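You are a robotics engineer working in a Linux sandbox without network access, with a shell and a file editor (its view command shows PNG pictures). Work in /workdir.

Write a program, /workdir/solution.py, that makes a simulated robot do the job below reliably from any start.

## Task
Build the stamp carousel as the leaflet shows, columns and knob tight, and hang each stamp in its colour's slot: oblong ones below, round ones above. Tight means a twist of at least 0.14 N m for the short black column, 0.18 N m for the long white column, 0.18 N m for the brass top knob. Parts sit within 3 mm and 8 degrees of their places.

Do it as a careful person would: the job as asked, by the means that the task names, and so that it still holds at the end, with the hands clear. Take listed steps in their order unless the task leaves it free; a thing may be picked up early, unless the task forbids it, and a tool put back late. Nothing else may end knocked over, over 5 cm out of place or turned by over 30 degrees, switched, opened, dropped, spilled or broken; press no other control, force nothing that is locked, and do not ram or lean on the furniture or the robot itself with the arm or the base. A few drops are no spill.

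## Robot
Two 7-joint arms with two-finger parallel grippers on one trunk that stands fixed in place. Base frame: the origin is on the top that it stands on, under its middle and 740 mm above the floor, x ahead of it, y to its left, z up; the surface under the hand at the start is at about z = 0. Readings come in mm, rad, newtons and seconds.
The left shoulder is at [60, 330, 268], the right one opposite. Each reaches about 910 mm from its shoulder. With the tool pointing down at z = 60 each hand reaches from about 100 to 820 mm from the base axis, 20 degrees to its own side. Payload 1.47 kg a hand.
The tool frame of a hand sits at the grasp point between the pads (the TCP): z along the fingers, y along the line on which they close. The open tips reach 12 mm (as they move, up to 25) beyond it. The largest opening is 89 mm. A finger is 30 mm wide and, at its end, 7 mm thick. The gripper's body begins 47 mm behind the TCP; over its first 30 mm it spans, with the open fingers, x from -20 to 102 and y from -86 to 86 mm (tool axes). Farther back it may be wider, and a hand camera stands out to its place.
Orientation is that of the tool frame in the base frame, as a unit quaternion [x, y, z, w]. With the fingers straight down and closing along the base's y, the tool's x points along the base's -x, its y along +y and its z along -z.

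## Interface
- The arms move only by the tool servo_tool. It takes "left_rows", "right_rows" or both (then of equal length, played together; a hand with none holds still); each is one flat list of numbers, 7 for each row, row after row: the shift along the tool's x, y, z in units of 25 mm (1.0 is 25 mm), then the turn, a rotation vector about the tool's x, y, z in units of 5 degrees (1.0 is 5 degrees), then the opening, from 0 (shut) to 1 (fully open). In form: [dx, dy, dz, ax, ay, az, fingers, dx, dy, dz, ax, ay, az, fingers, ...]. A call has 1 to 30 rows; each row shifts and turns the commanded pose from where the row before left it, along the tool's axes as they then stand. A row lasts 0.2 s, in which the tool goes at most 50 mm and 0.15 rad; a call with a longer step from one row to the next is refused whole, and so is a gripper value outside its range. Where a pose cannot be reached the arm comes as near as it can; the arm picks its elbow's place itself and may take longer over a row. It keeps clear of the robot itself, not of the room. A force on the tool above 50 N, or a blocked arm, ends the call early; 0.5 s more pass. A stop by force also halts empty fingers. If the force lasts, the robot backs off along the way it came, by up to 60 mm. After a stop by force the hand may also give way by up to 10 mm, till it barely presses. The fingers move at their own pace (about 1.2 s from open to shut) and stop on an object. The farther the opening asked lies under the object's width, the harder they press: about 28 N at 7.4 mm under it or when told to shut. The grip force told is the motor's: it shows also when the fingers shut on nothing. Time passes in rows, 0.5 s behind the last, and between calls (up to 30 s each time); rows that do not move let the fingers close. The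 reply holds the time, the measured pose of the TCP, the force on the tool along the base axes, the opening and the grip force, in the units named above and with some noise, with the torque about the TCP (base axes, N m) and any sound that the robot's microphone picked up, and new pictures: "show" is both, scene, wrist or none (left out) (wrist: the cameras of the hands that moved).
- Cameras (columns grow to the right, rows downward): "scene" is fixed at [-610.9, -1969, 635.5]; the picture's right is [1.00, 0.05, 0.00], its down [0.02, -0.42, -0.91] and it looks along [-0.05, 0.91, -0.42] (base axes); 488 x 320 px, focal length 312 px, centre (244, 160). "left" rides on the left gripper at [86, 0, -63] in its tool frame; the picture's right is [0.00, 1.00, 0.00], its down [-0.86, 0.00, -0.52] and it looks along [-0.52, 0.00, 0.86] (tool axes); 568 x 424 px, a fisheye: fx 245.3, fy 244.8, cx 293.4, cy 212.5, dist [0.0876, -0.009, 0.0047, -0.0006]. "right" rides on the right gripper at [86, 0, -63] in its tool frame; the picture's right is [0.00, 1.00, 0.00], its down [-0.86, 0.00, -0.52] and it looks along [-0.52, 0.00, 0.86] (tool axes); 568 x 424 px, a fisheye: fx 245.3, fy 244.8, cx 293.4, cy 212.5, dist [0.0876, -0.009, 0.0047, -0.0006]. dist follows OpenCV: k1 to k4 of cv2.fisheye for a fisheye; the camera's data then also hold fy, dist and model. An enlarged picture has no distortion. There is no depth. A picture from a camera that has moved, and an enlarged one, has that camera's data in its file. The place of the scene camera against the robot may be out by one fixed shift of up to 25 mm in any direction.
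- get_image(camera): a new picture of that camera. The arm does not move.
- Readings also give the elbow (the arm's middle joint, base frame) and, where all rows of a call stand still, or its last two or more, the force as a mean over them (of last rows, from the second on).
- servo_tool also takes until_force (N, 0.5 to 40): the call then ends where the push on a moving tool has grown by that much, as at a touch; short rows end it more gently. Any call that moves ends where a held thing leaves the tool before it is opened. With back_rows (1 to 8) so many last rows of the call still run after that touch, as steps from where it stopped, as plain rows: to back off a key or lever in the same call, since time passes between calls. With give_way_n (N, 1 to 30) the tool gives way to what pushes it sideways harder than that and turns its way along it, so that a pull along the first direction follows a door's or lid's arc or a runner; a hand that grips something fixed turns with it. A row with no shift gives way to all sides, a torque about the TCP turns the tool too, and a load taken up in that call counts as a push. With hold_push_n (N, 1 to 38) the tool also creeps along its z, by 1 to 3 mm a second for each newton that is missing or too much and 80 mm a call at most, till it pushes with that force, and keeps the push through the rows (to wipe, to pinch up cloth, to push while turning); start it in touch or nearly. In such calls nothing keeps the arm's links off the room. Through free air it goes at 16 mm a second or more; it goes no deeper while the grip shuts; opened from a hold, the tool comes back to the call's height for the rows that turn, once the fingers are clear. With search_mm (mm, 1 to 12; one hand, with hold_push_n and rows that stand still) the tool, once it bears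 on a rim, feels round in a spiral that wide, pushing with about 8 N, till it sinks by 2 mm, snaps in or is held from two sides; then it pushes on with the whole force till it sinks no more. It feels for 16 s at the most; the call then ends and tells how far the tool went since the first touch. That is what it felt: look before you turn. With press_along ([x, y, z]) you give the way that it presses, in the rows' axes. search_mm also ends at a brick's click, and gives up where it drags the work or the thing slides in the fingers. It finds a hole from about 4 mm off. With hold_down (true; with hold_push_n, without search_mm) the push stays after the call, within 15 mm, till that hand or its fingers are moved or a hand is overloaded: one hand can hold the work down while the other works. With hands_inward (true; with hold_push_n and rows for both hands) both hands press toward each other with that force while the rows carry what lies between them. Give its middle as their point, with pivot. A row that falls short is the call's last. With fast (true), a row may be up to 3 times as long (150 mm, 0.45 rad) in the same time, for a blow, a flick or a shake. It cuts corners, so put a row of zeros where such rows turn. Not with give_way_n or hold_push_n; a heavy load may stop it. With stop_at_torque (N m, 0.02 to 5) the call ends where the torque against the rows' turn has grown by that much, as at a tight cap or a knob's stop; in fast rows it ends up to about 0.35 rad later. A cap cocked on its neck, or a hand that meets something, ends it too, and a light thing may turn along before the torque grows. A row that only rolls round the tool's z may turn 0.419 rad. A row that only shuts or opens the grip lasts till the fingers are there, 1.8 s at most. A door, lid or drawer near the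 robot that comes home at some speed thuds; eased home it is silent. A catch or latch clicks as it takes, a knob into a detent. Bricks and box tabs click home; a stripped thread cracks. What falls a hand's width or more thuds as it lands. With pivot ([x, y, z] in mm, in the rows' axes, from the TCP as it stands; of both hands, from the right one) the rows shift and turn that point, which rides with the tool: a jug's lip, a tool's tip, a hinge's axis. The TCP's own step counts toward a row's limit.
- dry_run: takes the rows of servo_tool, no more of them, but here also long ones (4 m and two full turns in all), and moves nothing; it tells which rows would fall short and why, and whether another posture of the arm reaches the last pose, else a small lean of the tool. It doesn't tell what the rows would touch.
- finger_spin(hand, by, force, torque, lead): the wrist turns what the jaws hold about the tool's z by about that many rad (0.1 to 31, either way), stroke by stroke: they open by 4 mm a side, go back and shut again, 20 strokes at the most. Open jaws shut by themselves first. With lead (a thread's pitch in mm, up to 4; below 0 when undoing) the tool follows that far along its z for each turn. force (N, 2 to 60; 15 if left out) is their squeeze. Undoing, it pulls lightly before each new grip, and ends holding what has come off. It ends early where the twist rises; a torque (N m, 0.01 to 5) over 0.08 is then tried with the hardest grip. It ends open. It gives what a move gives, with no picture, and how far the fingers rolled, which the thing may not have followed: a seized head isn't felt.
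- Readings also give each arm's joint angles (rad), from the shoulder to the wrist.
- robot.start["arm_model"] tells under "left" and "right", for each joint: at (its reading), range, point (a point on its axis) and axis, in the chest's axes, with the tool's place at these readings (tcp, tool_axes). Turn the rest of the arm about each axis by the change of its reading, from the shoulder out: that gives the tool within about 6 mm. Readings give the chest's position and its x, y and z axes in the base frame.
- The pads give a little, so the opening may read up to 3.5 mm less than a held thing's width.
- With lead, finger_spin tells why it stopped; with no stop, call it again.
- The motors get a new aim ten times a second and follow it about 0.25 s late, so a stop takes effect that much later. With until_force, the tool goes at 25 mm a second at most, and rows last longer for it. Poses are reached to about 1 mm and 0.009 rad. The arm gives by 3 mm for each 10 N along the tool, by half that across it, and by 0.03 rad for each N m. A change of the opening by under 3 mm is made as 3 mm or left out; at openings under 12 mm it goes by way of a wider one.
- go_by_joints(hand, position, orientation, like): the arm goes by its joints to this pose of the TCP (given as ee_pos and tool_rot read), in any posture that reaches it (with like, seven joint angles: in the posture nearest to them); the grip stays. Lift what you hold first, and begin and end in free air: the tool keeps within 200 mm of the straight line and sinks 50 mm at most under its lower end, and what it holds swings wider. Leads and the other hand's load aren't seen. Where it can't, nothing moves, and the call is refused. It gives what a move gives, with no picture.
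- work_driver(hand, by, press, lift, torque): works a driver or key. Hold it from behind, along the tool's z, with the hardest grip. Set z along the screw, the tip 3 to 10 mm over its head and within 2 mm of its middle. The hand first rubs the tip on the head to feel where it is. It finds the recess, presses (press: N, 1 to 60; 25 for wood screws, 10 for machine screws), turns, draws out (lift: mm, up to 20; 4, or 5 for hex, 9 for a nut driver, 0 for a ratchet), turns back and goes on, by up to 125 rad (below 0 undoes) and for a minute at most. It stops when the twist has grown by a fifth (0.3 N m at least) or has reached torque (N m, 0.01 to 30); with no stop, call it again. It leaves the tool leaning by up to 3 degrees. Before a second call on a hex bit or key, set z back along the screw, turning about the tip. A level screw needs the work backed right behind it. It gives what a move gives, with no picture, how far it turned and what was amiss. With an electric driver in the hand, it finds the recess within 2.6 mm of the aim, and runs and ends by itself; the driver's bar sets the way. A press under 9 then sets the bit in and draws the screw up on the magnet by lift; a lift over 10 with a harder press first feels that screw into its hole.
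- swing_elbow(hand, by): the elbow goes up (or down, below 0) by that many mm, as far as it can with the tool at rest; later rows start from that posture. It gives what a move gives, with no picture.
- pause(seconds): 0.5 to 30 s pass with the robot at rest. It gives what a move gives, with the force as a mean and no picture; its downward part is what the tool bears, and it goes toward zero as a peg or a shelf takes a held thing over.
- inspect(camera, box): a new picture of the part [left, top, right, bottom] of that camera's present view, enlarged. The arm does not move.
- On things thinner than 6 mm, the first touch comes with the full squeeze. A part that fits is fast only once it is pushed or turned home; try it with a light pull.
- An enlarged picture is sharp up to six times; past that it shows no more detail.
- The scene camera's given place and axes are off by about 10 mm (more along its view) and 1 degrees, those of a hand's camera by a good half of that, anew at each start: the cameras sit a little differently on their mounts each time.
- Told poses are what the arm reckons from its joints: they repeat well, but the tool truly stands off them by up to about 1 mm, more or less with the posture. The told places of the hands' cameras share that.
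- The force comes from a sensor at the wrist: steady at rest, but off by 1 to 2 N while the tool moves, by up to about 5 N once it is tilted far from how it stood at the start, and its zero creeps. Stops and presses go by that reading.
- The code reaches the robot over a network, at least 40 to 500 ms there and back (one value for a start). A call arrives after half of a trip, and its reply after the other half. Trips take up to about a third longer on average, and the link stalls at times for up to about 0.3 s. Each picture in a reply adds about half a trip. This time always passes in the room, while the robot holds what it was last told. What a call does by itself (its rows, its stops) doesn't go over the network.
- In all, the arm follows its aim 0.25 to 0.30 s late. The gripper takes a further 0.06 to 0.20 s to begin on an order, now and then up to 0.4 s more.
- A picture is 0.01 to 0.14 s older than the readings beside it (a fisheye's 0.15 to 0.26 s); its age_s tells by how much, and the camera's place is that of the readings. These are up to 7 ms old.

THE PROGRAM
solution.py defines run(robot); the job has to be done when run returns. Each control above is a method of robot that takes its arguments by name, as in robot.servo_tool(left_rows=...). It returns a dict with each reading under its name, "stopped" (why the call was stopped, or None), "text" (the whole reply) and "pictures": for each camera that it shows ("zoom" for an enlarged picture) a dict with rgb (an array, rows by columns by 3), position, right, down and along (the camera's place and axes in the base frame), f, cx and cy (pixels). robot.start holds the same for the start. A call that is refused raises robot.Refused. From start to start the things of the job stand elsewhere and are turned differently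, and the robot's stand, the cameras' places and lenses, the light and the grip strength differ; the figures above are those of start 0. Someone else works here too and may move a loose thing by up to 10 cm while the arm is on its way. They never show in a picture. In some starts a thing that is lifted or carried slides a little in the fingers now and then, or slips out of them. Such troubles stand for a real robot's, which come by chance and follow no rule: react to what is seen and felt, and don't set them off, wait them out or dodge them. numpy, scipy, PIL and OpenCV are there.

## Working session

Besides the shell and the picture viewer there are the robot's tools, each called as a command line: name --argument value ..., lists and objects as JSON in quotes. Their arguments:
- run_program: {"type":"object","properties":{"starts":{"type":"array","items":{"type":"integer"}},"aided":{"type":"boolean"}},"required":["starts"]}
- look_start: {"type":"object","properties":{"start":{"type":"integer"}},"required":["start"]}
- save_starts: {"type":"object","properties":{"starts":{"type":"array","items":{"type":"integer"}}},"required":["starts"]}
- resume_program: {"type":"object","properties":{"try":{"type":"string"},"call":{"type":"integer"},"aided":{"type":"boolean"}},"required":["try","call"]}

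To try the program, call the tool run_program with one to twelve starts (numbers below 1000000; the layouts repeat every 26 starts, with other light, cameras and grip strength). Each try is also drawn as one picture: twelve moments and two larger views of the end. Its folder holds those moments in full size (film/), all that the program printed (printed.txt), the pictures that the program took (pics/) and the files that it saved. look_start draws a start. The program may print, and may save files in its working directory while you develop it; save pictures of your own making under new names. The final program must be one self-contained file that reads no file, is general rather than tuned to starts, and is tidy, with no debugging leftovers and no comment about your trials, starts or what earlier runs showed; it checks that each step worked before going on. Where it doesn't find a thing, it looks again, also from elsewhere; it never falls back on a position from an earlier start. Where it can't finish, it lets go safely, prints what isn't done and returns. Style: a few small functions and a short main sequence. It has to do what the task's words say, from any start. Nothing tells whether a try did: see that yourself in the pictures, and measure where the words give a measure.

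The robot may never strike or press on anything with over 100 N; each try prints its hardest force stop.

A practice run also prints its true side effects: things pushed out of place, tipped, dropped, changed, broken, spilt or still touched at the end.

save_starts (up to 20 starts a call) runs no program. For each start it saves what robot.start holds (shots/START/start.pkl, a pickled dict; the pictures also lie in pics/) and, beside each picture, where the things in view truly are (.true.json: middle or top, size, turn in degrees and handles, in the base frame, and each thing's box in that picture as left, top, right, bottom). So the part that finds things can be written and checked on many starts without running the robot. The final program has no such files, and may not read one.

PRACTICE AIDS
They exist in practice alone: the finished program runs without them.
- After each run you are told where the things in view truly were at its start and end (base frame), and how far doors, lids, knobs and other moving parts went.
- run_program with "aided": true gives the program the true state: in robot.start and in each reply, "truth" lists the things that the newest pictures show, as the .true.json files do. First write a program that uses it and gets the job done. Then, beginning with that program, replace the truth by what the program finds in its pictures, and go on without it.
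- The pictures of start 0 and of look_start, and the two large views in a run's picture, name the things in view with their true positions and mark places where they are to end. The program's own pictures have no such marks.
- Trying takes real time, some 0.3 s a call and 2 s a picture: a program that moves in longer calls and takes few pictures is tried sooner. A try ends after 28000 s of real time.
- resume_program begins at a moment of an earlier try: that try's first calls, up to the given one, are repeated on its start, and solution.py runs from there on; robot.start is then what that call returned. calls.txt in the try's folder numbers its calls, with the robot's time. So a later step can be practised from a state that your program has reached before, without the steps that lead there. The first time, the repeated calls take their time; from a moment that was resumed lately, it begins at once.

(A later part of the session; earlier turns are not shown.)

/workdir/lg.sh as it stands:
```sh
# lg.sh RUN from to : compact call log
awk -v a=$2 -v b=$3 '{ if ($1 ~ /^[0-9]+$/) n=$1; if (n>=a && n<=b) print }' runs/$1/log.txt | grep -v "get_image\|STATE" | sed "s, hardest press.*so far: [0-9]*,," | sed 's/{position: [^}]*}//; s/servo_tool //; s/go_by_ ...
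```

run_program --starts '[278,283,280,284,279,265,271,273,281,262,263,266]'

```text
start 278: the program ran to its end; ended at 1640 s after 691 calls; force stops 0; side effects: none; picture: runs/054_start278/film.png
truly, at the start (base frame, mm): large slotted disc middle [286.0, 471.0, 8.0], turned -97.0 degrees; red oblong stamp middle [242.0, 9.0, 33.0], turned -3.0 degrees; orange oblong stamp middle [295.0, 289.0, 33.0], turned 3.0 degrees; yellow oblong stamp middle [368.0, -212.0, 33.0], turned 36.0 degrees; green oblong stamp middle [360.0, -73.0, 33.0], turned -139.0 degrees; teal oblong stamp middle [280.0, -197.0, 33.0], turned 77.0 degrees; blue oblong stamp middle [461.0, 244.0, 33.0], turned -49.0 degrees; purple oblong stamp middle [434.0, 107.0, 33.0], turned 25.0 degrees; black oblong stamp middle [423.0, 46.0, 33.0], turned 6.0 degrees; small slotted disc middle [565.0, 512.0, 8.0], turned 95.0 degrees; red round stamp middle [197.0, -261.0, 33.0], turned 62.0 degrees; white round stamp middle [334.0, 22.0, 33.0], turned -28.0 degrees; green round stamp middle [156.0, -37.0, 33.0], turned -176.0 degrees; yellow round stamp middle [253.0, -299.0, 33.0], turned -116.0 degrees; blue round stamp middle [536.0, -221.0, 33.0], turned -45.0 degrees; black round stamp middle [481.0, 45.0, 33.0], turned 17.0 degrees
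truly, at the end (base frame, mm): large slotted disc middle [318.0, 162.0, 94.0], turned -91.0 degrees; red oblong stamp middle [317.0, 87.0, 79.0], turned -1.0 degrees; orange oblong stamp middle [369.0, 108.0, 79.0], turned 44.0 degrees; yellow oblong stamp middle [392.0, 160.0, 79.0], turned 89.0 degrees; green oblong stamp middle [371.0, 212.0, 79.0], turned 134.0 degrees; teal oblong stamp middle [319.0, 236.0, 79.0], turned 180.0 degrees; blue oblong stamp middle [267.0, 215.0, 79.0], turned -134.0 degrees; purple oblong stamp middle [244.0, 163.0, 79.0], turned -91.0 degrees; black oblong stamp middle [264.0, 110.0, 79.0], turned -45.0 degrees; small slotted disc middle [318.0, 161.0, 184.0], turned -87.0 degrees; red round stamp middle [320.0, 112.0, 169.0], turned 68.0 degrees; white round stamp middle [362.0, 138.0, 169.0], turned 8.0 degrees; green round stamp middle [360.0, 188.0, 169.0], turned 161.0 degrees; yellow round stamp middle [317.0, 210.0, 169.0], turned 101.0 degrees; blue round stamp middle [275.0, 184.0, 169.0], turned -56.0 degrees; black round stamp middle [276.0, 134.0, 169.0], turned -53.0 degrees
[691] The carousel is built and all stamps hang in their slots.

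start 283: the program ran to its end; ended at 1551 s after 711 calls; force stops 0; side effects: none; picture: runs/054_start283/film.png
truly, at the start (base frame, mm): large slotted disc middle [257.0, 396.0, 8.0], turned 42.0 degrees; red oblong stamp middle [465.0, -283.0, 33.0], turned 127.0 degrees; orange oblong stamp middle [485.0, 267.0, 33.0], turned -119.0 degrees; yellow oblong stamp middle [455.0, -28.0, 33.0], turned -86.0 degrees; green oblong stamp middle [215.0, -348.0, 33.0], turned -108.0 degrees; teal oblong stamp middle [144.0, 47.0, 33.0], turned -143.0 degrees; blue oblong stamp middle [259.0, -157.0, 33.0], turned -96.0 degrees; purple oblong stamp middle [332.0, -264.0, 33.0], turned 20.0 degrees; black oblong stamp middle [259.0, -262.0, 33.0], turned 45.0 degrees; small slotted disc middle [585.0, 441.0, 8.0], turned -139.0 degrees; red round stamp middle [328.0, -136.0, 33.0], turned -130.0 degrees; white round stamp middle [91.0, -207.0, 33.0], turned -142.0 degrees; green round stamp middle [542.0, -157.0, 33.0], turned 157.0 degrees; yellow round stamp middle [446.0, -136.0, 33.0], turned -134.0 degrees; blue round stamp middle [487.0, 122.0, 33.0], turned -13.0 degrees; black round stamp middle [161.0, -132.0, 33.0], turned -156.0 degrees
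truly, at the end (base frame, mm): large slotted disc middle [318.0, 112.0, 94.0], turned -90.0 degrees; red oblong stamp middle [318.0, 38.0, 79.0], turned 1.0 degrees; orange oblong stamp middle [371.0, 60.0, 79.0], turned 44.0 degrees; yellow oblong stamp middle [392.0, 112.0, 79.0], turned 90.0 degrees; green oblong stamp middle [372.0, 165.0, 79.0], turned 138.0 degrees; teal oblong stamp middle [318.0, 187.0, 79.0], turned -179.0 degrees; blue oblong stamp middle [266.0, 164.0, 79.0], turned -136.0 degrees; purple oblong stamp middle [244.0, 113.0, 79.0], turned -90.0 degrees; black oblong stamp middle [266.0, 60.0, 79.0], turned -45.0 degrees; small slotted disc middle [318.0, 112.0, 184.0], turned -91.0 degrees; red round stamp middle [318.0, 63.0, 169.0], turned 103.0 degrees; white round stamp middle [360.0, 88.0, 169.0], turned 113.0 degrees; green round stamp middle [360.0, 137.0, 169.0], turned -57.0 degrees; yellow round stamp middle [318.0, 161.0, 169.0], turned -56.0 degrees; blue round stamp middle [276.0, 138.0, 169.0], turned -167.0 degrees; black round stamp middle [275.0, 88.0, 169.0], turned 99.0 degrees
truly, parts that move: first tall cupboard door turns from 0 (shut) to 90 (open) degrees: 0 at the start, 0 to 0 on the way, 0 at the end
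[257] Trying again: the orange oblong stamp slipped out of the fingers.
[711] The carousel is built and all stamps hang in their slots.

start 280: the program ran to its end; ended at 1463 s after 736 calls; force stops 0; side effects: none; picture: runs/054_start280/film.png
truly, at the start (base frame, mm): large slotted disc middle [279.0, 484.0, 8.0], turned 25.0 degrees; red oblong stamp middle [428.0, -344.0, 33.0], turned 88.0 degrees; orange oblong stamp middle [259.0, -155.0, 33.0], turned 167.0 degrees; yellow oblong stamp middle [188.0, -376.0, 33.0], turned -25.0 degrees; green oblong stamp middle [285.0, -354.0, 33.0], turned 121.0 degrees; teal oblong stamp middle [428.0, 266.0, 33.0], turned 172.0 degrees; blue oblong stamp middle [262.0, -21.0, 33.0], turned -16.0 degrees; purple oblong stamp middle [488.0, 45.0, 33.0], turned -80.0 degrees; black oblong stamp middle [486.0, -110.0, 33.0], turned -88.0 degrees; small slotted disc middle [566.0, 468.0, 8.0], turned 139.0 degrees; red round stamp middle [361.0, -90.0, 33.0], turned 76.0 degrees; white round stamp middle [374.0, -163.0, 33.0], turned 152.0 degrees; green round stamp middle [397.0, -244.0, 33.0], turned 168.0 degrees; yellow round stamp middle [117.0, -58.0, 33.0], turned -106.0 degrees; blue round stamp middle [330.0, -26.0, 33.0], turned -39.0 degrees; black round stamp middle [319.0, -258.0, 33.0], turned 38.0 degrees
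truly, at the end (base frame, mm): large slotted disc middle [318.0, 113.0, 94.0], turned -90.0 degrees; red oblong stamp middle [318.0, 38.0, 79.0], turned 1.0 degrees; orange oblong stamp middle [371.0, 60.0, 79.0], turned 45.0 degrees; yellow oblong stamp middle [393.0, 114.0, 79.0], turned 88.0 degrees; green oblong stamp middle [370.0, 165.0, 79.0], turned 134.0 degrees; teal oblong stamp middle [319.0, 187.0, 79.0], turned 179.0 degrees; blue oblong stamp middle [266.0, 165.0, 79.0], turned -136.0 degrees; purple oblong stamp middle [243.0, 113.0, 79.0], turned -88.0 degrees; black oblong stamp middle [265.0, 60.0, 79.0], turned -46.0 degrees; small slotted disc middle [319.0, 112.0, 184.0], turned -93.0 degrees; red round stamp middle [316.0, 63.0, 169.0], turned -55.0 degrees; white round stamp middle [360.0, 85.0, 169.0], turned -81.0 degrees; green round stamp middle [363.0, 135.0, 169.0], turned -165.0 degrees; yellow round stamp middle [321.0, 162.0, 169.0], turned -84.0 degrees; blue round stamp middle [277.0, 140.0, 169.0], turned 33.0 degrees; black round stamp middle [275.0, 89.0, 169.0], turned -157.0 degrees
truly, parts that move: first tall cupboard door turns from 0 (shut) to 90 (open) degrees: 0 at the start, 0 to 0 on the way, 0 at the end
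[571] Trying again: the white round stamp slipped out of the fingers.
[736] The carousel is built and all stamps hang in their slots.

start 284: the program ran to its end; ended at 1446 s after 691 calls; force stops 0; side effects: none; picture: runs/054_start284/film.png
truly, at the start (base frame, mm): large slotted disc middle [151.0, 166.0, 8.0], turned -7.0 degrees; red oblong stamp middle [396.0, -261.0, 33.0], turned 160.0 degrees; orange oblong stamp middle [460.0, 75.0, 33.0], turned -42.0 degrees; yellow oblong stamp middle [492.0, -170.0, 33.0], turned 145.0 degrees; green oblong stamp middle [487.0, -328.0, 33.0], turned 7.0 degrees; teal oblong stamp middle [405.0, 36.0, 33.0], turned 109.0 degrees; blue oblong stamp middle [118.0, -133.0, 33.0], turned 146.0 degrees; purple oblong stamp middle [441.0, -522.0, 33.0], turned 163.0 degrees; black oblong stamp middle [280.0, -375.0, 33.0], turned 4.0 degrees; small slotted disc middle [452.0, 322.0, 8.0], turned -127.0 degrees; red round stamp middle [315.0, -222.0, 33.0], turned 120.0 degrees; white round stamp middle [103.0, -499.0, 33.0], turned -118.0 degrees; green round stamp middle [349.0, -415.0, 33.0], turned 57.0 degrees; yellow round stamp middle [196.0, -626.0, 33.0], turned 28.0 degrees; blue round stamp middle [240.0, -492.0, 33.0], turned 142.0 degrees; black round stamp middle [310.0, -486.0, 33.0], turned 173.0 degrees
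truly, at the end (base frame, mm): large slotted disc middle [317.0, -89.0, 94.0], turned -90.0 degrees; red oblong stamp middle [317.0, -163.0, 79.0], turned 0.0 degrees; orange oblong stamp middle [369.0, -141.0, 79.0], turned 44.0 degrees; yellow oblong stamp middle [392.0, -89.0, 79.0], turned 90.0 degrees; purple oblong stamp middle [244.0, -89.0, 79.0], turned -90.0 degrees; black oblong stamp middle [266.0, -142.0, 79.0], turned -46.0 degrees; small slotted disc middle [317.0, -89.0, 184.0], turned -92.0 degrees; red round stamp middle [315.0, -138.0, 169.0], turned 103.0 degrees; white round stamp middle [359.0, -115.0, 169.0], turned 167.0 degrees; green round stamp middle [361.0, -66.0, 169.0], turned 117.0 degrees; blue round stamp middle [275.0, -63.0, 169.0], turned -28.0 degrees; black round stamp middle [274.0, -113.0, 169.0], turned 23.0 degrees; long white column middle [318.0, -88.0, 151.0], turned 68.0 degrees; brass top knob middle [318.0, -88.0, 207.0], turned -111.0 degrees; first tall cupboard door middle [309.0, -857.0, 292.0], turned to 0.0 degrees (shut 0.0, open 90.0)
truly, parts that move: first tall cupboard door turns from 0 (shut) to 90 (open) degrees: 0 at the start, 0 to 0 on the way, 0 at the end
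[122] Trying again: the brass knob is not where it was.
[691] The carousel is built and all stamps hang in their slots.

start 279: the program ran to its end; ended at 1432 s after 671 calls; force stops 0; side effects: none; picture: runs/054_start279/film.png
truly, at the start (base frame, mm): large slotted disc middle [320.0, 341.0, 8.0], turned -88.0 degrees; red oblong stamp middle [400.0, -101.0, 33.0], turned -117.0 degrees; orange oblong stamp middle [449.0, -215.0, 33.0], turned -160.0 degrees; yellow oblong stamp middle [259.0, -413.0, 33.0], turned -95.0 degrees; green oblong stamp middle [170.0, 2.0, 33.0], turned 25.0 degrees; teal oblong stamp middle [229.0, -203.0, 33.0], turned -117.0 degrees; blue oblong stamp middle [438.0, 148.0, 33.0], turned 174.0 degrees; purple oblong stamp middle [302.0, -136.0, 33.0], turned -70.0 degrees; black oblong stamp middle [348.0, -62.0, 33.0], turned 87.0 degrees; small slotted disc middle [590.0, 414.0, 8.0], turned -8.0 degrees; red round stamp middle [520.0, -265.0, 33.0], turned 124.0 degrees; white round stamp middle [405.0, -446.0, 33.0], turned 8.0 degrees; green round stamp middle [195.0, -263.0, 33.0], turned 150.0 degrees; yellow round stamp middle [210.0, -84.0, 33.0], turned -140.0 degrees; blue round stamp middle [267.0, -261.0, 33.0], turned 68.0 degrees; black round stamp middle [156.0, -146.0, 33.0], turned 90.0 degrees
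truly, at the end (base frame, mm): large slotted disc middle [317.0, 62.0, 94.0], turned -91.0 degrees; red oblong stamp middle [316.0, -12.0, 79.0], turned -2.0 degrees; orange oblong stamp middle [369.0, 9.0, 79.0], turned 43.0 degrees; yellow oblong stamp middle [391.0, 62.0, 79.0], turned 88.0 degrees; green oblong stamp middle [371.0, 114.0, 79.0], turned 133.0 degrees; teal oblong stamp middle [318.0, 136.0, 79.0], turned 179.0 degrees; blue oblong stamp middle [266.0, 115.0, 79.0], turned -135.0 degrees; purple oblong stamp middle [243.0, 64.0, 79.0], turned -91.0 degrees; black oblong stamp middle [264.0, 11.0, 79.0], turned -46.0 degrees; small slotted disc middle [318.0, 62.0, 184.0], turned -94.0 degrees; red round stamp middle [315.0, 13.0, 169.0], turned 22.0 degrees; white round stamp middle [359.0, 35.0, 169.0], turned 8.0 degrees; green round stamp middle [363.0, 84.0, 169.0], turned 119.0 degrees; yellow round stamp middle [322.0, 111.0, 169.0], turned -111.0 degrees; blue round stamp middle [278.0, 89.0, 169.0], turned -62.0 degrees; black round stamp middle [274.0, 40.0, 169.0], turned -31.0 degrees
[671] The carousel is built and all stamps hang in their slots.

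start 265: the program ran to its end; ended at 1807 s after 795 calls; force stops 0; side effects: none; picture: runs/054_start265/film.png
truly, at the start (base frame, mm): large slotted disc middle [1.0, 523.0, 8.0], turned 69.0 degrees; red oblong stamp middle [150.0, -271.0, 33.0], turned -6.0 degrees; orange oblong stamp middle [222.0, -110.0, 33.0], turned 150.0 degrees; yellow oblong stamp middle [230.0, -226.0, 33.0], turned -119.0 degrees; green oblong stamp middle [125.0, -178.0, 33.0], turned -130.0 degrees; teal oblong stamp middle [305.0, 91.0, 33.0], turned -69.0 degrees; blue oblong stamp middle [-32.0, -118.0, 33.0], turned -39.0 degrees; purple oblong stamp middle [45.0, 165.0, 33.0], turned -81.0 degrees; black oblong stamp middle [277.0, -56.0, 33.0], turned -176.0 degrees; small slotted disc middle [330.0, 519.0, 8.0], turned -44.0 degrees; red round stamp middle [106.0, 45.0, 33.0], turned -15.0 degrees; white round stamp middle [358.0, -163.0, 33.0], turned -59.0 degrees; green round stamp middle [286.0, -331.0, 33.0], turned 168.0 degrees; yellow round stamp middle [217.0, -8.0, 33.0], turned -126.0 degrees; blue round stamp middle [168.0, -45.0, 33.0], turned -95.0 degrees; black round stamp middle [105.0, -96.0, 33.0], turned 45.0 degrees
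truly, at the end (base frame, mm): large slotted disc middle [169.0, 163.0, 94.0], turned -91.0 degrees; red oblong stamp middle [169.0, 88.0, 79.0], turned 0.0 degrees; orange oblong stamp middle [221.0, 109.0, 79.0], turned 45.0 degrees; yellow oblong stamp middle [244.0, 161.0, 79.0], turned 92.0 degrees; green oblong stamp middle [221.0, 216.0, 79.0], turned 135.0 degrees; teal oblong stamp middle [170.0, 238.0, 79.0], turned -177.0 degrees; blue oblong stamp middle [268.0, -164.0, 33.0], turned 129.0 degrees; purple oblong stamp middle [318.0, -240.0, 33.0], turned -6.0 degrees; black oblong stamp middle [277.0, -56.0, 33.0], turned -176.0 degrees; small slotted disc middle [330.0, 519.0, 8.0], turned -44.0 degrees; red round stamp middle [293.0, 12.0, 33.0], turned 11.0 degrees; white round stamp middle [358.0, -163.0, 33.0], turned -59.0 degrees; green round stamp middle [286.0, -331.0, 33.0], turned 168.0 degrees; yellow round stamp middle [217.0, -8.0, 33.0], turned -126.0 degrees; blue round stamp middle [168.0, -45.0, 33.0], turned -95.0 degrees; black round stamp middle [105.0, -96.0, 33.0], turned 45.0 degrees
[341] Trying again: there is no free way for the right arm.
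[467] Trying again: there is no free way for the right arm.
[468] Trying again: there is no free way for the right arm.
[795] Not done: blue oblong stamp, purple oblong stamp, black oblong stamp, small disc, brass knob, red round stamp, white round stamp, green round stamp, yellow round stamp, blue round stamp, black round stamp

start 271: the program ran to its end; ended at 1767 s after 765 calls; force stops 0; side effects: none; picture: runs/054_start271/film.png
truly, at the start (base frame, mm): large slotted disc middle [265.0, 384.0, 8.0], turned -172.0 degrees; red oblong stamp middle [367.0, 25.0, 33.0], turned 117.0 degrees; orange oblong stamp middle [394.0, 192.0, 33.0], turned -96.0 degrees; yellow oblong stamp middle [388.0, 101.0, 33.0], turned -164.0 degrees; green oblong stamp middle [413.0, -116.0, 33.0], turned -71.0 degrees; teal oblong stamp middle [270.0, -111.0, 33.0], turned -140.0 degrees; blue oblong stamp middle [143.0, 140.0, 33.0], turned -102.0 degrees; purple oblong stamp middle [62.0, 236.0, 33.0], turned -176.0 degrees; black oblong stamp middle [98.0, 58.0, 33.0], turned 173.0 degrees; small slotted disc middle [318.0, 635.0, 8.0], turned 51.0 degrees; white round stamp middle [196.0, -356.0, 33.0], turned -30.0 degrees; green round stamp middle [299.0, -30.0, 33.0], turned -56.0 degrees; yellow round stamp middle [201.0, -264.0, 33.0], turned -141.0 degrees; blue round stamp middle [438.0, 42.0, 33.0], turned 67.0 degrees; black round stamp middle [359.0, -263.0, 33.0], turned 80.0 degrees; long white column middle [425.0, 340.0, 13.0], turned 125.0 degrees
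truly, at the end (base frame, mm): large slotted disc middle [267.0, 158.0, 94.0], turned -91.0 degrees; red oblong stamp middle [265.0, 84.0, 79.0], turned -2.0 degrees; orange oblong stamp middle [318.0, 103.0, 79.0], turned 44.0 degrees; yellow oblong stamp middle [341.0, 155.0, 79.0], turned 87.0 degrees; green oblong stamp middle [320.0, 209.0, 79.0], turned 138.0 degrees; teal oblong stamp middle [268.0, 232.0, 79.0], turned 180.0 degrees; blue oblong stamp middle [215.0, 212.0, 79.0], turned -135.0 degrees; purple oblong stamp middle [192.0, 158.0, 79.0], turned -91.0 degrees; black oblong stamp middle [213.0, 106.0, 79.0], turned -46.0 degrees; small slotted disc middle [267.0, 157.0, 184.0], turned -90.0 degrees; red round stamp middle [266.0, 108.0, 169.0], turned -106.0 degrees; white round stamp middle [309.0, 133.0, 169.0], turned -80.0 degrees; green round stamp middle [309.0, 181.0, 169.0], turned -62.0 degrees; yellow round stamp middle [267.0, 206.0, 169.0], turned 24.0 degrees; blue round stamp middle [225.0, 182.0, 169.0], turned -92.0 degrees; black round stamp middle [224.0, 133.0, 169.0], turned -117.0 degrees
truly, parts that move: first tall cupboard door turns from 0 (shut) to 90 (open) degrees: 0 at the start, 0 to 0 on the way, 0 at the end
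[99] Trying again: the short black column does not seem to sit right.
[722] Trying again: no hand gets at the blue oblong stamp.
[743] Trying again: no hand gets at the blue oblong stamp.
[765] Not done: blue oblong stamp

start 273: the program ran to its end; ended at 1542 s after 667 calls; force stops 0; side effects: none; picture: runs/054_start273/film.png
truly, at the start (base frame, mm): large slotted disc middle [230.0, 209.0, 8.0], turned 176.0 degrees; red oblong stamp middle [167.0, -450.0, 33.0], turned 122.0 degrees; orange oblong stamp middle [453.0, 2.0, 33.0], turned 131.0 degrees; yellow oblong stamp middle [421.0, -240.0, 33.0], turned 116.0 degrees; green oblong stamp middle [232.0, -610.0, 33.0], turned -147.0 degrees; teal oblong stamp middle [272.0, -398.0, 33.0], turned -103.0 degrees; blue oblong stamp middle [454.0, -386.0, 33.0], turned 35.0 degrees; purple oblong stamp middle [224.0, -205.0, 33.0], turned -109.0 degrees; black oblong stamp middle [556.0, -439.0, 33.0], turned 81.0 degrees; small slotted disc middle [585.0, 270.0, 8.0], turned -15.0 degrees; red round stamp middle [488.0, -187.0, 33.0], turned 170.0 degrees; white round stamp middle [328.0, -366.0, 33.0], turned -43.0 degrees; green round stamp middle [100.0, -487.0, 33.0], turned -136.0 degrees; yellow round stamp middle [454.0, -298.0, 33.0], turned -90.0 degrees; blue round stamp middle [245.0, -480.0, 33.0], turned -159.0 degrees; black round stamp middle [248.0, -279.0, 33.0], turned 112.0 degrees
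truly, at the end (base frame, mm): large slotted disc middle [315.0, -91.0, 94.0], turned -89.0 degrees; red oblong stamp middle [316.0, -165.0, 79.0], turned 1.0 degrees; orange oblong stamp middle [359.0, -147.0, 19.0], turned 60.0 degrees; yellow oblong stamp middle [421.0, -240.0, 33.0], turned 116.0 degrees; green oblong stamp middle [232.0, -610.0, 33.0], turned -147.0 degrees; teal oblong stamp middle [272.0, -398.0, 33.0], turned -103.0 degrees; blue oblong stamp middle [454.0, -386.0, 33.0], turned 35.0 degrees; purple oblong stamp middle [224.0, -205.0, 33.0], turned -109.0 degrees; small slotted disc middle [585.0, 270.0, 8.0], turned -15.0 degrees; red round stamp middle [488.0, -187.0, 33.0], turned 170.0 degrees; white round stamp middle [328.0, -366.0, 33.0], turned -43.0 degrees; green round stamp middle [100.0, -487.0, 33.0], turned -136.0 degrees; yellow round stamp middle [454.0, -298.0, 33.0], turned -90.0 degrees; blue round stamp middle [245.0, -480.0, 33.0], turned -159.0 degrees; black round stamp middle [248.0, -279.0, 33.0], turned 112.0 degrees; long white column middle [316.0, -91.0, 151.0], turned -70.0 degrees
truly, parts that move: first tall cupboard door turns from 0 (shut) to 90 (open) degrees: 0 at the start, 0 to 0 on the way, 0 at the end
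[91] Trying again: the short black column slipped out of the fingers.
[271] Trying again: the red oblong stamp slipped out of the fingers.
[300] Trying again: something is in the way of the red oblong stamp.
[301] Trying again: the red oblong stamp slipped out of the fingers.
[386] Trying again: the orange oblong stamp slipped out of the fingers.
[486] Trying again: the orange oblong stamp is nowhere to be seen.
[568] Trying again: the orange oblong stamp is nowhere to be seen.
[667] Trying again: the orange oblong stamp is nowhere to be seen.

start 281: the program ran to its end; ended at 1661 s after 703 calls; force stops 0; side effects: none; picture: runs/054_start281/film.png
truly, at the start (base frame, mm): large slotted disc middle [253.0, 398.0, 8.0], turned -80.0 degrees; red oblong stamp middle [170.0, -176.0, 33.0], turned -68.0 degrees; orange oblong stamp middle [86.0, -160.0, 33.0], turned 31.0 degrees; yellow oblong stamp middle [324.0, -4.0, 33.0], turned 47.0 degrees; green oblong stamp middle [5.0, -229.0, 33.0], turned 46.0 degrees; teal oblong stamp middle [130.0, 66.0, 33.0], turned 141.0 degrees; blue oblong stamp middle [396.0, 187.0, 33.0], turned 125.0 degrees; purple oblong stamp middle [258.0, -243.0, 33.0], turned 24.0 degrees; black oblong stamp middle [519.0, -134.0, 33.0], turned -48.0 degrees; small slotted disc middle [541.0, 619.0, 8.0], turned 27.0 degrees; red round stamp middle [450.0, -23.0, 33.0], turned 70.0 degrees; white round stamp middle [394.0, 37.0, 33.0], turned -103.0 degrees; green round stamp middle [402.0, -180.0, 33.0], turned 148.0 degrees; yellow round stamp middle [377.0, -88.0, 33.0], turned -124.0 degrees; blue round stamp middle [243.0, 5.0, 33.0], turned -21.0 degrees; black round stamp middle [70.0, 49.0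, 33.0], turned 92.0 degrees
truly, at the end (base frame, mm): large slotted disc middle [266.0, 158.0, 94.0], turned -90.0 degrees; red oblong stamp middle [266.0, 84.0, 79.0], turned 1.0 degrees; orange oblong stamp middle [320.0, 106.0, 79.0], turned 44.0 degrees; yellow oblong stamp middle [341.0, 159.0, 79.0], turned 90.0 degrees; green oblong stamp middle [319.0, 211.0, 79.0], turned 135.0 degrees; teal oblong stamp middle [267.0, 232.0, 79.0], turned -179.0 degrees; blue oblong stamp middle [214.0, 211.0, 79.0], turned -133.0 degrees; purple oblong stamp middle [191.0, 158.0, 79.0], turned -90.0 degrees; black oblong stamp middle [214.0, 106.0, 79.0], turned -44.0 degrees; small slotted disc middle [267.0, 158.0, 184.0], turned -89.0 degrees; red round stamp middle [268.0, 109.0, 169.0], turned -148.0 degrees; white round stamp middle [310.0, 135.0, 169.0], turned -77.0 degrees; green round stamp middle [309.0, 183.0, 169.0], turned 169.0 degrees; yellow round stamp middle [266.0, 207.0, 169.0], turned -55.0 degrees; blue round stamp middle [224.0, 182.0, 169.0], turned -169.0 degrees; black round stamp middle [224.0, 132.0, 169.0], turned -104.0 degrees
[293] Trying again: no hand gets at the green oblong stamp.
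[703] The carousel is built and all stamps hang in their slots.

start 262: the program ran to its end; ended at 1543 s after 708 calls; force stops 0; side effects: none; picture: runs/054_start262/film.png
truly, at the start (base frame, mm): large slotted disc middle [246.0, 487.0, 8.0], turned 48.0 degrees; red oblong stamp middle [318.0, -78.0, 33.0], turned -65.0 degrees; orange oblong stamp middle [335.0, -217.0, 33.0], turned -99.0 degrees; yellow oblong stamp middle [255.0, -273.0, 33.0], turned -151.0 degrees; green oblong stamp middle [530.0, -235.0, 33.0], turned -168.0 degrees; teal oblong stamp middle [452.0, 221.0, 33.0], turned -163.0 degrees; blue oblong stamp middle [194.0, 122.0, 33.0], turned 129.0 degrees; purple oblong stamp middle [195.0, -148.0, 33.0], turned -62.0 degrees; black oblong stamp middle [325.0, -310.0, 33.0], turned -14.0 degrees; small slotted disc middle [562.0, 519.0, 8.0], turned 109.0 degrees; red round stamp middle [412.0, -175.0, 33.0], turned 90.0 degrees; white round stamp middle [167.0, -214.0, 33.0], turned -1.0 degrees; green round stamp middle [390.0, -76.0, 33.0], turned -156.0 degrees; yellow round stamp middle [205.0, -332.0, 33.0], turned 126.0 degrees; blue round stamp middle [434.0, 51.0, 33.0], turned 86.0 degrees; black round stamp middle [156.0, -409.0, 33.0], turned 68.0 degrees
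truly, at the end (base frame, mm): large slotted disc middle [317.0, 116.0, 94.0], turned -90.0 degrees; red oblong stamp middle [317.0, 42.0, 79.0], turned 1.0 degrees; orange oblong stamp middle [369.0, 64.0, 79.0], turned 45.0 degrees; yellow oblong stamp middle [392.0, 116.0, 79.0], turned 89.0 degrees; green oblong stamp middle [369.0, 169.0, 79.0], turned 134.0 degrees; teal oblong stamp middle [316.0, 190.0, 79.0], turned 180.0 degrees; blue oblong stamp middle [265.0, 169.0, 79.0], turned -136.0 degrees; purple oblong stamp middle [243.0, 117.0, 79.0], turned -92.0 degrees; black oblong stamp middle [264.0, 64.0, 79.0], turned -45.0 degrees; small slotted disc middle [317.0, 115.0, 184.0], turned -92.0 degrees; red round stamp middle [316.0, 67.0, 169.0], turned -26.0 degrees; white round stamp middle [360.0, 90.0, 169.0], turned -110.0 degrees; green round stamp middle [361.0, 138.0, 169.0], turned -149.0 degrees; yellow round stamp middle [318.0, 164.0, 169.0], turned -177.0 degrees; blue round stamp middle [276.0, 142.0, 169.0], turned 166.0 degrees; black round stamp middle [274.0, 92.0, 169.0], turned 30.0 degrees
truly, parts that move: first tall cupboard door turns from 0 (shut) to 90 (open) degrees: 0 at the start, 0 to 0 on the way, 0 at the end
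[137] Trying again: the brass knob is not where it was.
[708] The carousel is built and all stamps hang in their slots.

start 263: the program ran to its end; ended at 1806 s after 876 calls; force stops 0; side effects: none; picture: runs/054_start263/film.png
truly, at the start (base frame, mm): large slotted disc middle [280.0, 373.0, 8.0], turned 74.0 degrees; red oblong stamp middle [361.0, -93.0, 33.0], turned -75.0 degrees; orange oblong stamp middle [268.0, -167.0, 33.0], turned 162.0 degrees; yellow oblong stamp middle [319.0, -413.0, 33.0], turned 85.0 degrees; green oblong stamp middle [340.0, -312.0, 33.0], turned 104.0 degrees; teal oblong stamp middle [493.0, 58.0, 33.0], turned 85.0 degrees; blue oblong stamp middle [442.0, 8.0, 33.0], turned -5.0 degrees; purple oblong stamp middle [112.0, -54.0, 33.0], turned 121.0 degrees; black oblong stamp middle [363.0, -209.0, 33.0], turned -56.0 degrees; small slotted disc middle [482.0, 594.0, 8.0], turned -73.0 degrees; red round stamp middle [458.0, -341.0, 33.0], turned -102.0 degrees; white round stamp middle [504.0, -135.0, 33.0], turned -171.0 degrees; green round stamp middle [294.0, -102.0, 33.0], turned -175.0 degrees; yellow round stamp middle [295.0, -21.0, 33.0], turned -68.0 degrees; blue round stamp middle [163.0, 152.0, 33.0], turned -87.0 degrees; black round stamp middle [118.0, 84.0, 33.0], turned 179.0 degrees
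truly, at the end (base frame, mm): large slotted disc middle [318.0, 112.0, 94.0], turned -90.0 degrees; red oblong stamp middle [317.0, 38.0, 79.0], turned -1.0 degrees; orange oblong stamp middle [370.0, 59.0, 79.0], turned 102.0 degrees; yellow oblong stamp middle [392.0, 112.0, 79.0], turned 89.0 degrees; green oblong stamp middle [371.0, 165.0, 79.0], turned 133.0 degrees; teal oblong stamp middle [318.0, 186.0, 79.0], turned 178.0 degrees; blue oblong stamp middle [265.0, 164.0, 79.0], turned -137.0 degrees; purple oblong stamp middle [244.0, 113.0, 79.0], turned -92.0 degrees; black oblong stamp middle [265.0, 61.0, 79.0], turned -47.0 degrees; small slotted disc middle [318.0, 111.0, 184.0], turned -94.0 degrees; red round stamp middle [315.0, 62.0, 169.0], turned -67.0 degrees; white round stamp middle [359.0, 84.0, 169.0], turned -118.0 degrees; green round stamp middle [363.0, 133.0, 169.0], turned 177.0 degrees; yellow round stamp middle [323.0, 161.0, 169.0], turned -19.0 degrees; blue round stamp middle [277.0, 138.0, 169.0], turned -120.0 degrees; black round stamp middle [273.0, 90.0, 169.0], turned 139.0 degrees
truly, parts that move: first tall cupboard door turns from 0 (shut) to 90 (open) degrees: 0 at the start, 0 to 0 on the way, 0 at the end
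[426] Trying again: the purple oblong stamp slipped out of the fingers.
[613] Trying again: the red round stamp slipped out of the fingers.
[674] Trying again: the white round stamp slipped out of the fingers.
[876] The carousel is built and all stamps hang in their slots.

start 266: the program ran to its end; ended at 1915 s after 856 calls; force stops 0; side effects: none; picture: runs/054_start266/film.png
truly, at the start (base frame, mm): large slotted disc middle [274.0, 339.0, 8.0], turned -109.0 degrees; red oblong stamp middle [385.0, -110.0, 33.0], turned -168.0 degrees; orange oblong stamp middle [426.0, -229.0, 33.0], turned -83.0 degrees; yellow oblong stamp middle [127.0, -88.0, 33.0], turned 14.0 degrees; green oblong stamp middle [368.0, -189.0, 33.0], turned 61.0 degrees; teal oblong stamp middle [469.0, -80.0, 33.0], turned -73.0 degrees; blue oblong stamp middle [314.0, -352.0, 33.0], turned -30.0 degrees; purple oblong stamp middle [195.0, -176.0, 33.0], turned -89.0 degrees; black oblong stamp middle [406.0, -313.0, 33.0], turned -95.0 degrees; small slotted disc middle [560.0, 346.0, 8.0], turned 94.0 degrees; red round stamp middle [299.0, -415.0, 33.0], turned 87.0 degrees; white round stamp middle [293.0, -296.0, 33.0], turned -9.0 degrees; green round stamp middle [497.0, -396.0, 33.0], turned -51.0 degrees; yellow round stamp middle [425.0, -386.0, 33.0], turned 41.0 degrees; blue round stamp middle [216.0, -320.0, 33.0], turned 35.0 degrees; black round stamp middle [242.0, -135.0, 33.0], turned 56.0 degrees
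truly, at the end (base frame, mm): large slotted disc middle [318.0, 11.0, 94.0], turned -91.0 degrees; red oblong stamp middle [316.0, -63.0, 79.0], turned 0.0 degrees; orange oblong stamp middle [370.0, -42.0, 79.0], turned 42.0 degrees; yellow oblong stamp middle [393.0, 9.0, 79.0], turned 90.0 degrees; green oblong stamp middle [371.0, 63.0, 79.0], turned 134.0 degrees; teal oblong stamp middle [320.0, 86.0, 79.0], turned 180.0 degrees; blue oblong stamp middle [267.0, 65.0, 79.0], turned -137.0 degrees; purple oblong stamp middle [244.0, 12.0, 79.0], turned -93.0 degrees; black oblong stamp middle [264.0, -39.0, 79.0], turned -46.0 degrees; small slotted disc middle [318.0, 12.0, 184.0], turned -93.0 degrees; red round stamp middle [315.0, -37.0, 169.0], turned 9.0 degrees; white round stamp middle [359.0, -14.0, 169.0], turned -34.0 degrees; green round stamp middle [362.0, 34.0, 169.0], turned -2.0 degrees; yellow round stamp middle [321.0, 61.0, 169.0], turned 148.0 degrees; blue round stamp middle [277.0, 39.0, 169.0], turned -102.0 degrees; black round stamp middle [274.0, -11.0, 169.0], turned -142.0 degrees
[208] Trying again: the long white column slipped out of the fingers.
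[350] Trying again: the yellow oblong stamp does not seem to sit right.
[446] Trying again: the teal oblong stamp slipped out of the fingers.
[586] Trying again: the small disc slipped out of the fingers.
[750] Trying again: the yellow round stamp slipped out of the fingers.
[856] The carousel is built and all stamps hang in their slots.
```

```bash
cd /workdir; echo "== 265"; grep "^# ==\|^# !!" runs/054_start265/log.txt | cut -c1-130 | head -75; W=170 sh lg.sh 054_start265 40 62 | grep -v "# fit settle" | tail -22
```

```text
== 265
# == take short black column right at [195.9 305.6  12.6] open 43 hold axis [1.0, 0.0, 0.0] d -90
# == set_down short black column right
# == take short black column right at [ 278.1 -253.3   12.7] open 43 hold axis [-1.0, 0.0, 0.0] d -90
# == hand_over short black column right
# == seat short black column left
# == check_seat short black column
# == find_carousel 
# == take purple oblong stamp left at [ 45.8 163.4   0. ] open 34 hold axis [0.26, 0.0, -0.97] d -60
# == set_down purple oblong stamp left
# == take red round stamp left at [106.5  44.4   0. ] open 40 hold axis [0.0, 0.0, -1.0] d -81
# == set_down red round stamp left
# == take long white column left at [363.2 169.2  12.6] open 43 hold axis [-1.0, 0.0, 0.0] d -90
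# == set_down long white column left
# == take large disc left at [  1.2 521.9   0. ] open 43 hold axis [0.26, 0.0, -0.97] d 143
# == seat large disc left
# == check_seat large disc
# == take long white column left at [367.  277.8  12.7] open 43 hold axis [1.0, 0.0, 0.0] d 90
# == set_down long white column left
# == take long white column left at [290.3 326.   12.7] open 43 hold axis [-1.0, -0.0, 0.0] d -91
# == hand_over long white column left
# == set_down long white column right
# == take long white column left at [118.7 -14.    0. ] open 44 hold axis [0.0, 0.0, -1.0] d 111
# == seat long white column left
# == check_seat long white column
# == find_carousel 
# == take red oblong stamp right at [ 150.5 -270.9    0. ] open 34 hold axis [-0.58, 0.0, -0.81] d 90
# == set_down red oblong stamp right
# == find_label red oblong stamp
# == take red oblong stamp right at [ 293.7 -139.     0. ] open 40 hold axis [0.0, 0.0, -1.0] d 0
# == seat red oblong stamp right
# !! Trying again: there is no free way for the right arm.
# == back_off 
# == seat red oblong stamp right
# == check_seat red oblong stamp
# == take orange oblong stamp right at [ 222.7 -110.2   -0. ] open 40 hold axis [0.0, 0.0, -1.0] d -0
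# == seat orange oblong stamp right
# == check_seat orange oblong stamp
# == take yellow oblong stamp right at [ 230.3 -226.7    0. ] open 34 hold axis [0.26, 0.0, -0.97] d 105
# == seat yellow oblong stamp right
# == check_seat yellow oblong stamp
# == take green oblong stamp right at [ 125.8 -177.3   -0. ] open 34 hold axis [-0.26, 0.0, -0.97] d -60
# == seat green oblong stamp right
# == check_seat green oblong stamp
# == take teal oblong stamp left at [305.1  89.7   0. ] open 34 hold axis [0.45, 0.0, -0.89] d 120
# == seat teal oblong stamp left
# == seat teal oblong stamp left
# == check_seat teal oblong stamp
# == take blue oblong stamp right at [ -32.6 -118.     0. ] open 34 hold axis [0.26, 0.0, -0.97] d 105
# !! Trying again: there is no free way for the right arm.
# == back_off 
# == take blue oblong stamp right at [ -32.6 -118.     0. ] open 34 hold axis [0.26, 0.0, -0.97] d 135
# !! Trying again: there is no free way for the right arm.
# == back_off 
# == take blue oblong stamp right at [ -32.6 -118.     0. ] open 34 hold axis [-0.26, 0.0, -0.97] d -30
# == set_down blue oblong stamp right
# == take blue oblong stamp right at [ 268.7 -139.     0. ] open 40 hold axis [0.0, -0.0, -1.0] d -0
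# == set_down blue oblong stamp right
# == take blue oblong stamp right at [ 268.7 -139.     0. ] open 40 hold axis [0.0, -0.0, -1.0] d -0
# == set_down blue oblong stamp right
# == take blue oblong stamp right at [ 243.7 -139.     0. ] open 40 hold axis [-0.0, -0.0, -1.0] d 0
# == set_down blue oblong stamp right
# == take blue oblong stamp right at [ 268.7 -139.     0. ] open 40 hold axis [0.0, -0.0, -1.0] d 0
# == set_down blue oblong stamp right
# == take blue oblong stamp right at [ 243.7 -139.     0. ] open 40 hold axis [0.0, -0.0, -1.0] d 0
# == set_down blue oblong stamp right
# == take blue oblong stamp right at [ 268.7 -139.     0. ] open 40 hold axis [0.0, 0.0, -1.0] d -0
# == set_down blue oblong stamp right
# == take blue oblong stamp right at [ 268.7 -139.     0. ] open 40 hold axis [-0.0, 0.0, -1.0] d -0
# == set_down blue oblong stamp right
# == take blue oblong stamp right at [ 243.7 -139.     0. ] open 40 hold axis [-0.0, 0.0, -1.0] d 0
# == set_down blue oblong stamp right
# == take blue oblong stamp right at [ 268.7 -139.     0. ] open 40 hold axis [-0.0, -0.0, -1.0] d -0
# == set_down blue oblong stamp right
# == take blue oblong stamp right at [ 268.7 -139.     0. ] open 40 hold axis [-0.0, -0.0, -1.0] d 0
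# == set_down blue oblong stamp right
42 76.6 go R  p[269.1,-36.9,300.7] F[-0.1,0.0,0.1] w88.8 dq0.01 j[0.32,-0.48,0.51,2.22,0.24,1.34,1.35]
45 79.9 go R  p[408.7,-241.8,300.1] F[0.0,0.2,0.5] w88.8 dq0.02 j[-0.35,-0.46,0.48,2.22,0.22,1.35,1.36]
48 86.6 go R  p[323.9,-76.8,252.1] F[-0.2,-0.1,0.5] w88.8 dq0.01 j[-0.14,-0.65,0.82,2.38,0.37,1.17,0.93]
49 88.6 go R  p[93.5,34.7,236.8] F[0.3,-0.3,0.2] w88.8 dq0.03 j[0.5,-0.08,0.85,2.05,0.21,1.52,0.05]
50 92.1 go R  p[152.3,104.5,132.4] F[-0.1,-0.1,0.2] w88.8 dq0.20 j[1.17,0.05,0.2,2.28,-0.01,0.81,-2.35]
51 93.2 go R  p[154.3,116.3,76.3] F[-0.1,0.2,0.2] w88.8 dq0.04 j[1.4,0.2,-0.04,2.28,0.01,0.67,-2.36]
54 97.0 go R  p[142.1,57.8,206.5] F[-0.2,-0.2,0.3] w88.8 dq0.02 j[0.25,-0.44,1.02,2.32,0.41,1.1,-1.12]
57 101.2 go R  p[296.5,206.6,166.1] F[-0.2,-0.2,0.3] w88.8 dq0.03 j[0.72,0.25,0.42,2.09,0.14,0.43,0.22]
58 102.7 go R  p[154.7,116.3,76.7] F[0.0,0.0,0.5] w88.8 dq0.04 j[1.32,0.19,0.04,2.28,-0.01,0.66,0.79]
61 106.8 go R  p[154.7,117.1,186.6] F[0.1,0.0,0.2] w88.8 dq0.01 j[1.36,0.0,0.0,2.16,-0.0,0.98,2.36]
```

```bash
cd /workdir && W=170 sh lg.sh 054_start265 62 80 | grep -v "# fit settle\|^# search" | head -30; grep -n "^# search" runs/054_start265/log.txt | cut -c1-110
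```

```text
# leaflet [218. -20.   0.]
# == take short black column right at [195.9 305.6  12.6] open 43 hold axis [1.0, 0.0, 0.0] d -90
64 132.6 R {n:1,o:43} p[154.7,117.2,186.5] F[0.0,0.1,0.4] w43.2
65 134.0 go R  p[153.2,118.0,246.7] F[0.0,-0.1,0.3] w43.2 dq0.01 j[1.35,-0.05,0.02,2.05,-0.0,1.15,2.36]
66 135.6 go R  p[237.5,215.0,316.1] F[-0.5,0.1,0.3] w43.2 dq0.02 j[0.97,0.36,0.48,1.37,-0.37,1.47,1.98]
67 136.9 go R  p[228.0,289.3,269.6] F[-0.2,0.0,0.4] w43.2 dq0.02 j[1.04,0.68,0.48,1.02,-0.3,1.5,1.91]
68 138.2 go R  p[229.1,289.2,109.6] F[-0.1,-0.1,0.1] w43.2 dq0.01 j[0.95,0.77,0.51,1.37,-0.39,1.1,1.98]
# fit check_target short black column q0.61 d[1.  0.2 0. ] w[0.  0.  0.1] at[196.8 305.7  12.6]
71 140.5 R {n:1,d:[0.8,-0.6,0.0],o:43} p[229.9,289.6,109.8] F[0.0,-0.1,0.5] w43.2
72 144.6 R {uf:3,n:3,d:[0.0,-0.0,83.5],o:43} p[229.4,289.6,26.1] F[-0.3,-0.2,0.7] w43.2
# fit check_target short black column q0.62 d[-0.3  0.2  0. ] w[ 0.   0.  -0.4] at[196.6 306.2  12.6]
75 147.5 R {n:1,o:0} p[229.8,289.2,26.0] F[0.1,0.0,0.4] w25.7
76 149.0 R {n:4,d:[0.0,0.0,-85.0],o:0} p[229.8,289.5,110.5] F[-0.1,0.5,-0.7] w25.7
# == set_down short black column right
77 152.2 go R  p[234.8,-10.6,311.0] F[0.1,-0.1,-0.3] w25.7 dq0.02 j[0.2,-0.45,0.73,2.1,0.22,1.47,0.67]
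78 154.4 go R  p[313.3,-239.9,110.5] F[-0.2,-0.1,-0.1] w25.7 dq0.05 j[-0.55,-0.83,0.96,2.84,0.79,1.03,-0.6]
# fit check_hold short black column q0.58 d[ 0.  -0.2  0. ] w[-0.  0.  0.] at[ 278.  -252.8   97.4]
47:# search short black column [195.9 305.6  12.6] ax[ 0.9 -0.4  0. ] yaw 0 lab 0.0 0.71* 0.51 0.35 0.32 0.29 
48:# search large disc [  1.2 521.9   0. ] ax[0. 0. 1.] yaw 69 lab 0.0 0.62* 0.62 0.62 0.62 0.56 0.56 0.56 0.1
49:# search long white column [363.2 169.2  12.6] ax[-0.9  0.4  0. ] yaw 0 lab 0.0 0.63* 0.63 0.46 0.42 0.12 0
50:# search red oblong stamp [ 150.5 -270.9    0. ] ax[0. 0. 1.] yaw -97 lab 1.8 0.74* 0.24 0.15
51:# search orange oblong stamp [ 222.7 -110.2   -0. ] ax[0. 0. 1.] yaw 59 lab 3.4 0.56* 0.56 0.55 0.55 0.55 0
52:# search yellow oblong stamp [ 230.3 -226.7    0. ] ax[0. 0. 1.] yaw 153 lab 1.6 0.67* 0.28 0.14
53:# search green oblong stamp [ 125.8 -177.3   -0. ] ax[0. 0. 1.] yaw 140 lab 1.5 0.68* 0.28
54:# search teal oblong stamp [305.1  89.7   0. ] ax[0. 0. 1.] yaw -159 lab 8.0 0.62* 0.04
55:# search blue oblong stamp [ -32.6 -118.     0. ] ax[0. 0. 1.] yaw -126 lab 2.7 0.35* 0.35 0.35 0.35 0.34 0
56:# search purple oblong stamp [ 45.8 163.4   0. ] ax[0. 0. 1.] yaw -172 lab 5.2 0.74*
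57:# search black oblong stamp [277.  -56.2   0. ] ax[0. 0. 1.] yaw 93 lab 3.3 0.63* 0.61 0.61 0.61 0.51 0.50 
58:# search small disc [330.2 518.1   0. ] ax[0. 0. 1.] yaw -44 lab 0.0 0.63* 0.17 0.13 0.12
59:# search brass knob [187.1 376.2   0. ] ax[0. 0. 1.] yaw 0 lab 0.0 0.77*
60:# search red round stamp [106.5  44.4   0. ] ax[0. 0. 1.] yaw 0 lab 0.0 0.74* 0.48
61:# search white round stamp [ 357.8 -163.1    0. ] ax[0. 0. 1.] yaw 17 lab 0.0 0.54* 0.54 0.53 0.52 0.52 0.5
62:# search green round stamp [ 285.6 -332.1    0. ] ax[0. 0. 1.] yaw 0 lab 0.0 0.75* 0.47
63:# search yellow round stamp [217.4  -9.4   0. ] ax[0. 0. 1.] yaw 0 lab 0.0 0.72* 0.47
64:# search blue round stamp [168.5 -46.3   0. ] ax[0. 0. 1.] yaw 0 lab 0.0 0.71* 0.27
65:# search black round stamp [104.9 -96.3   0. ] ax[0. 0. 1.] yaw 0 lab 0.0 0.71* 0.32
```

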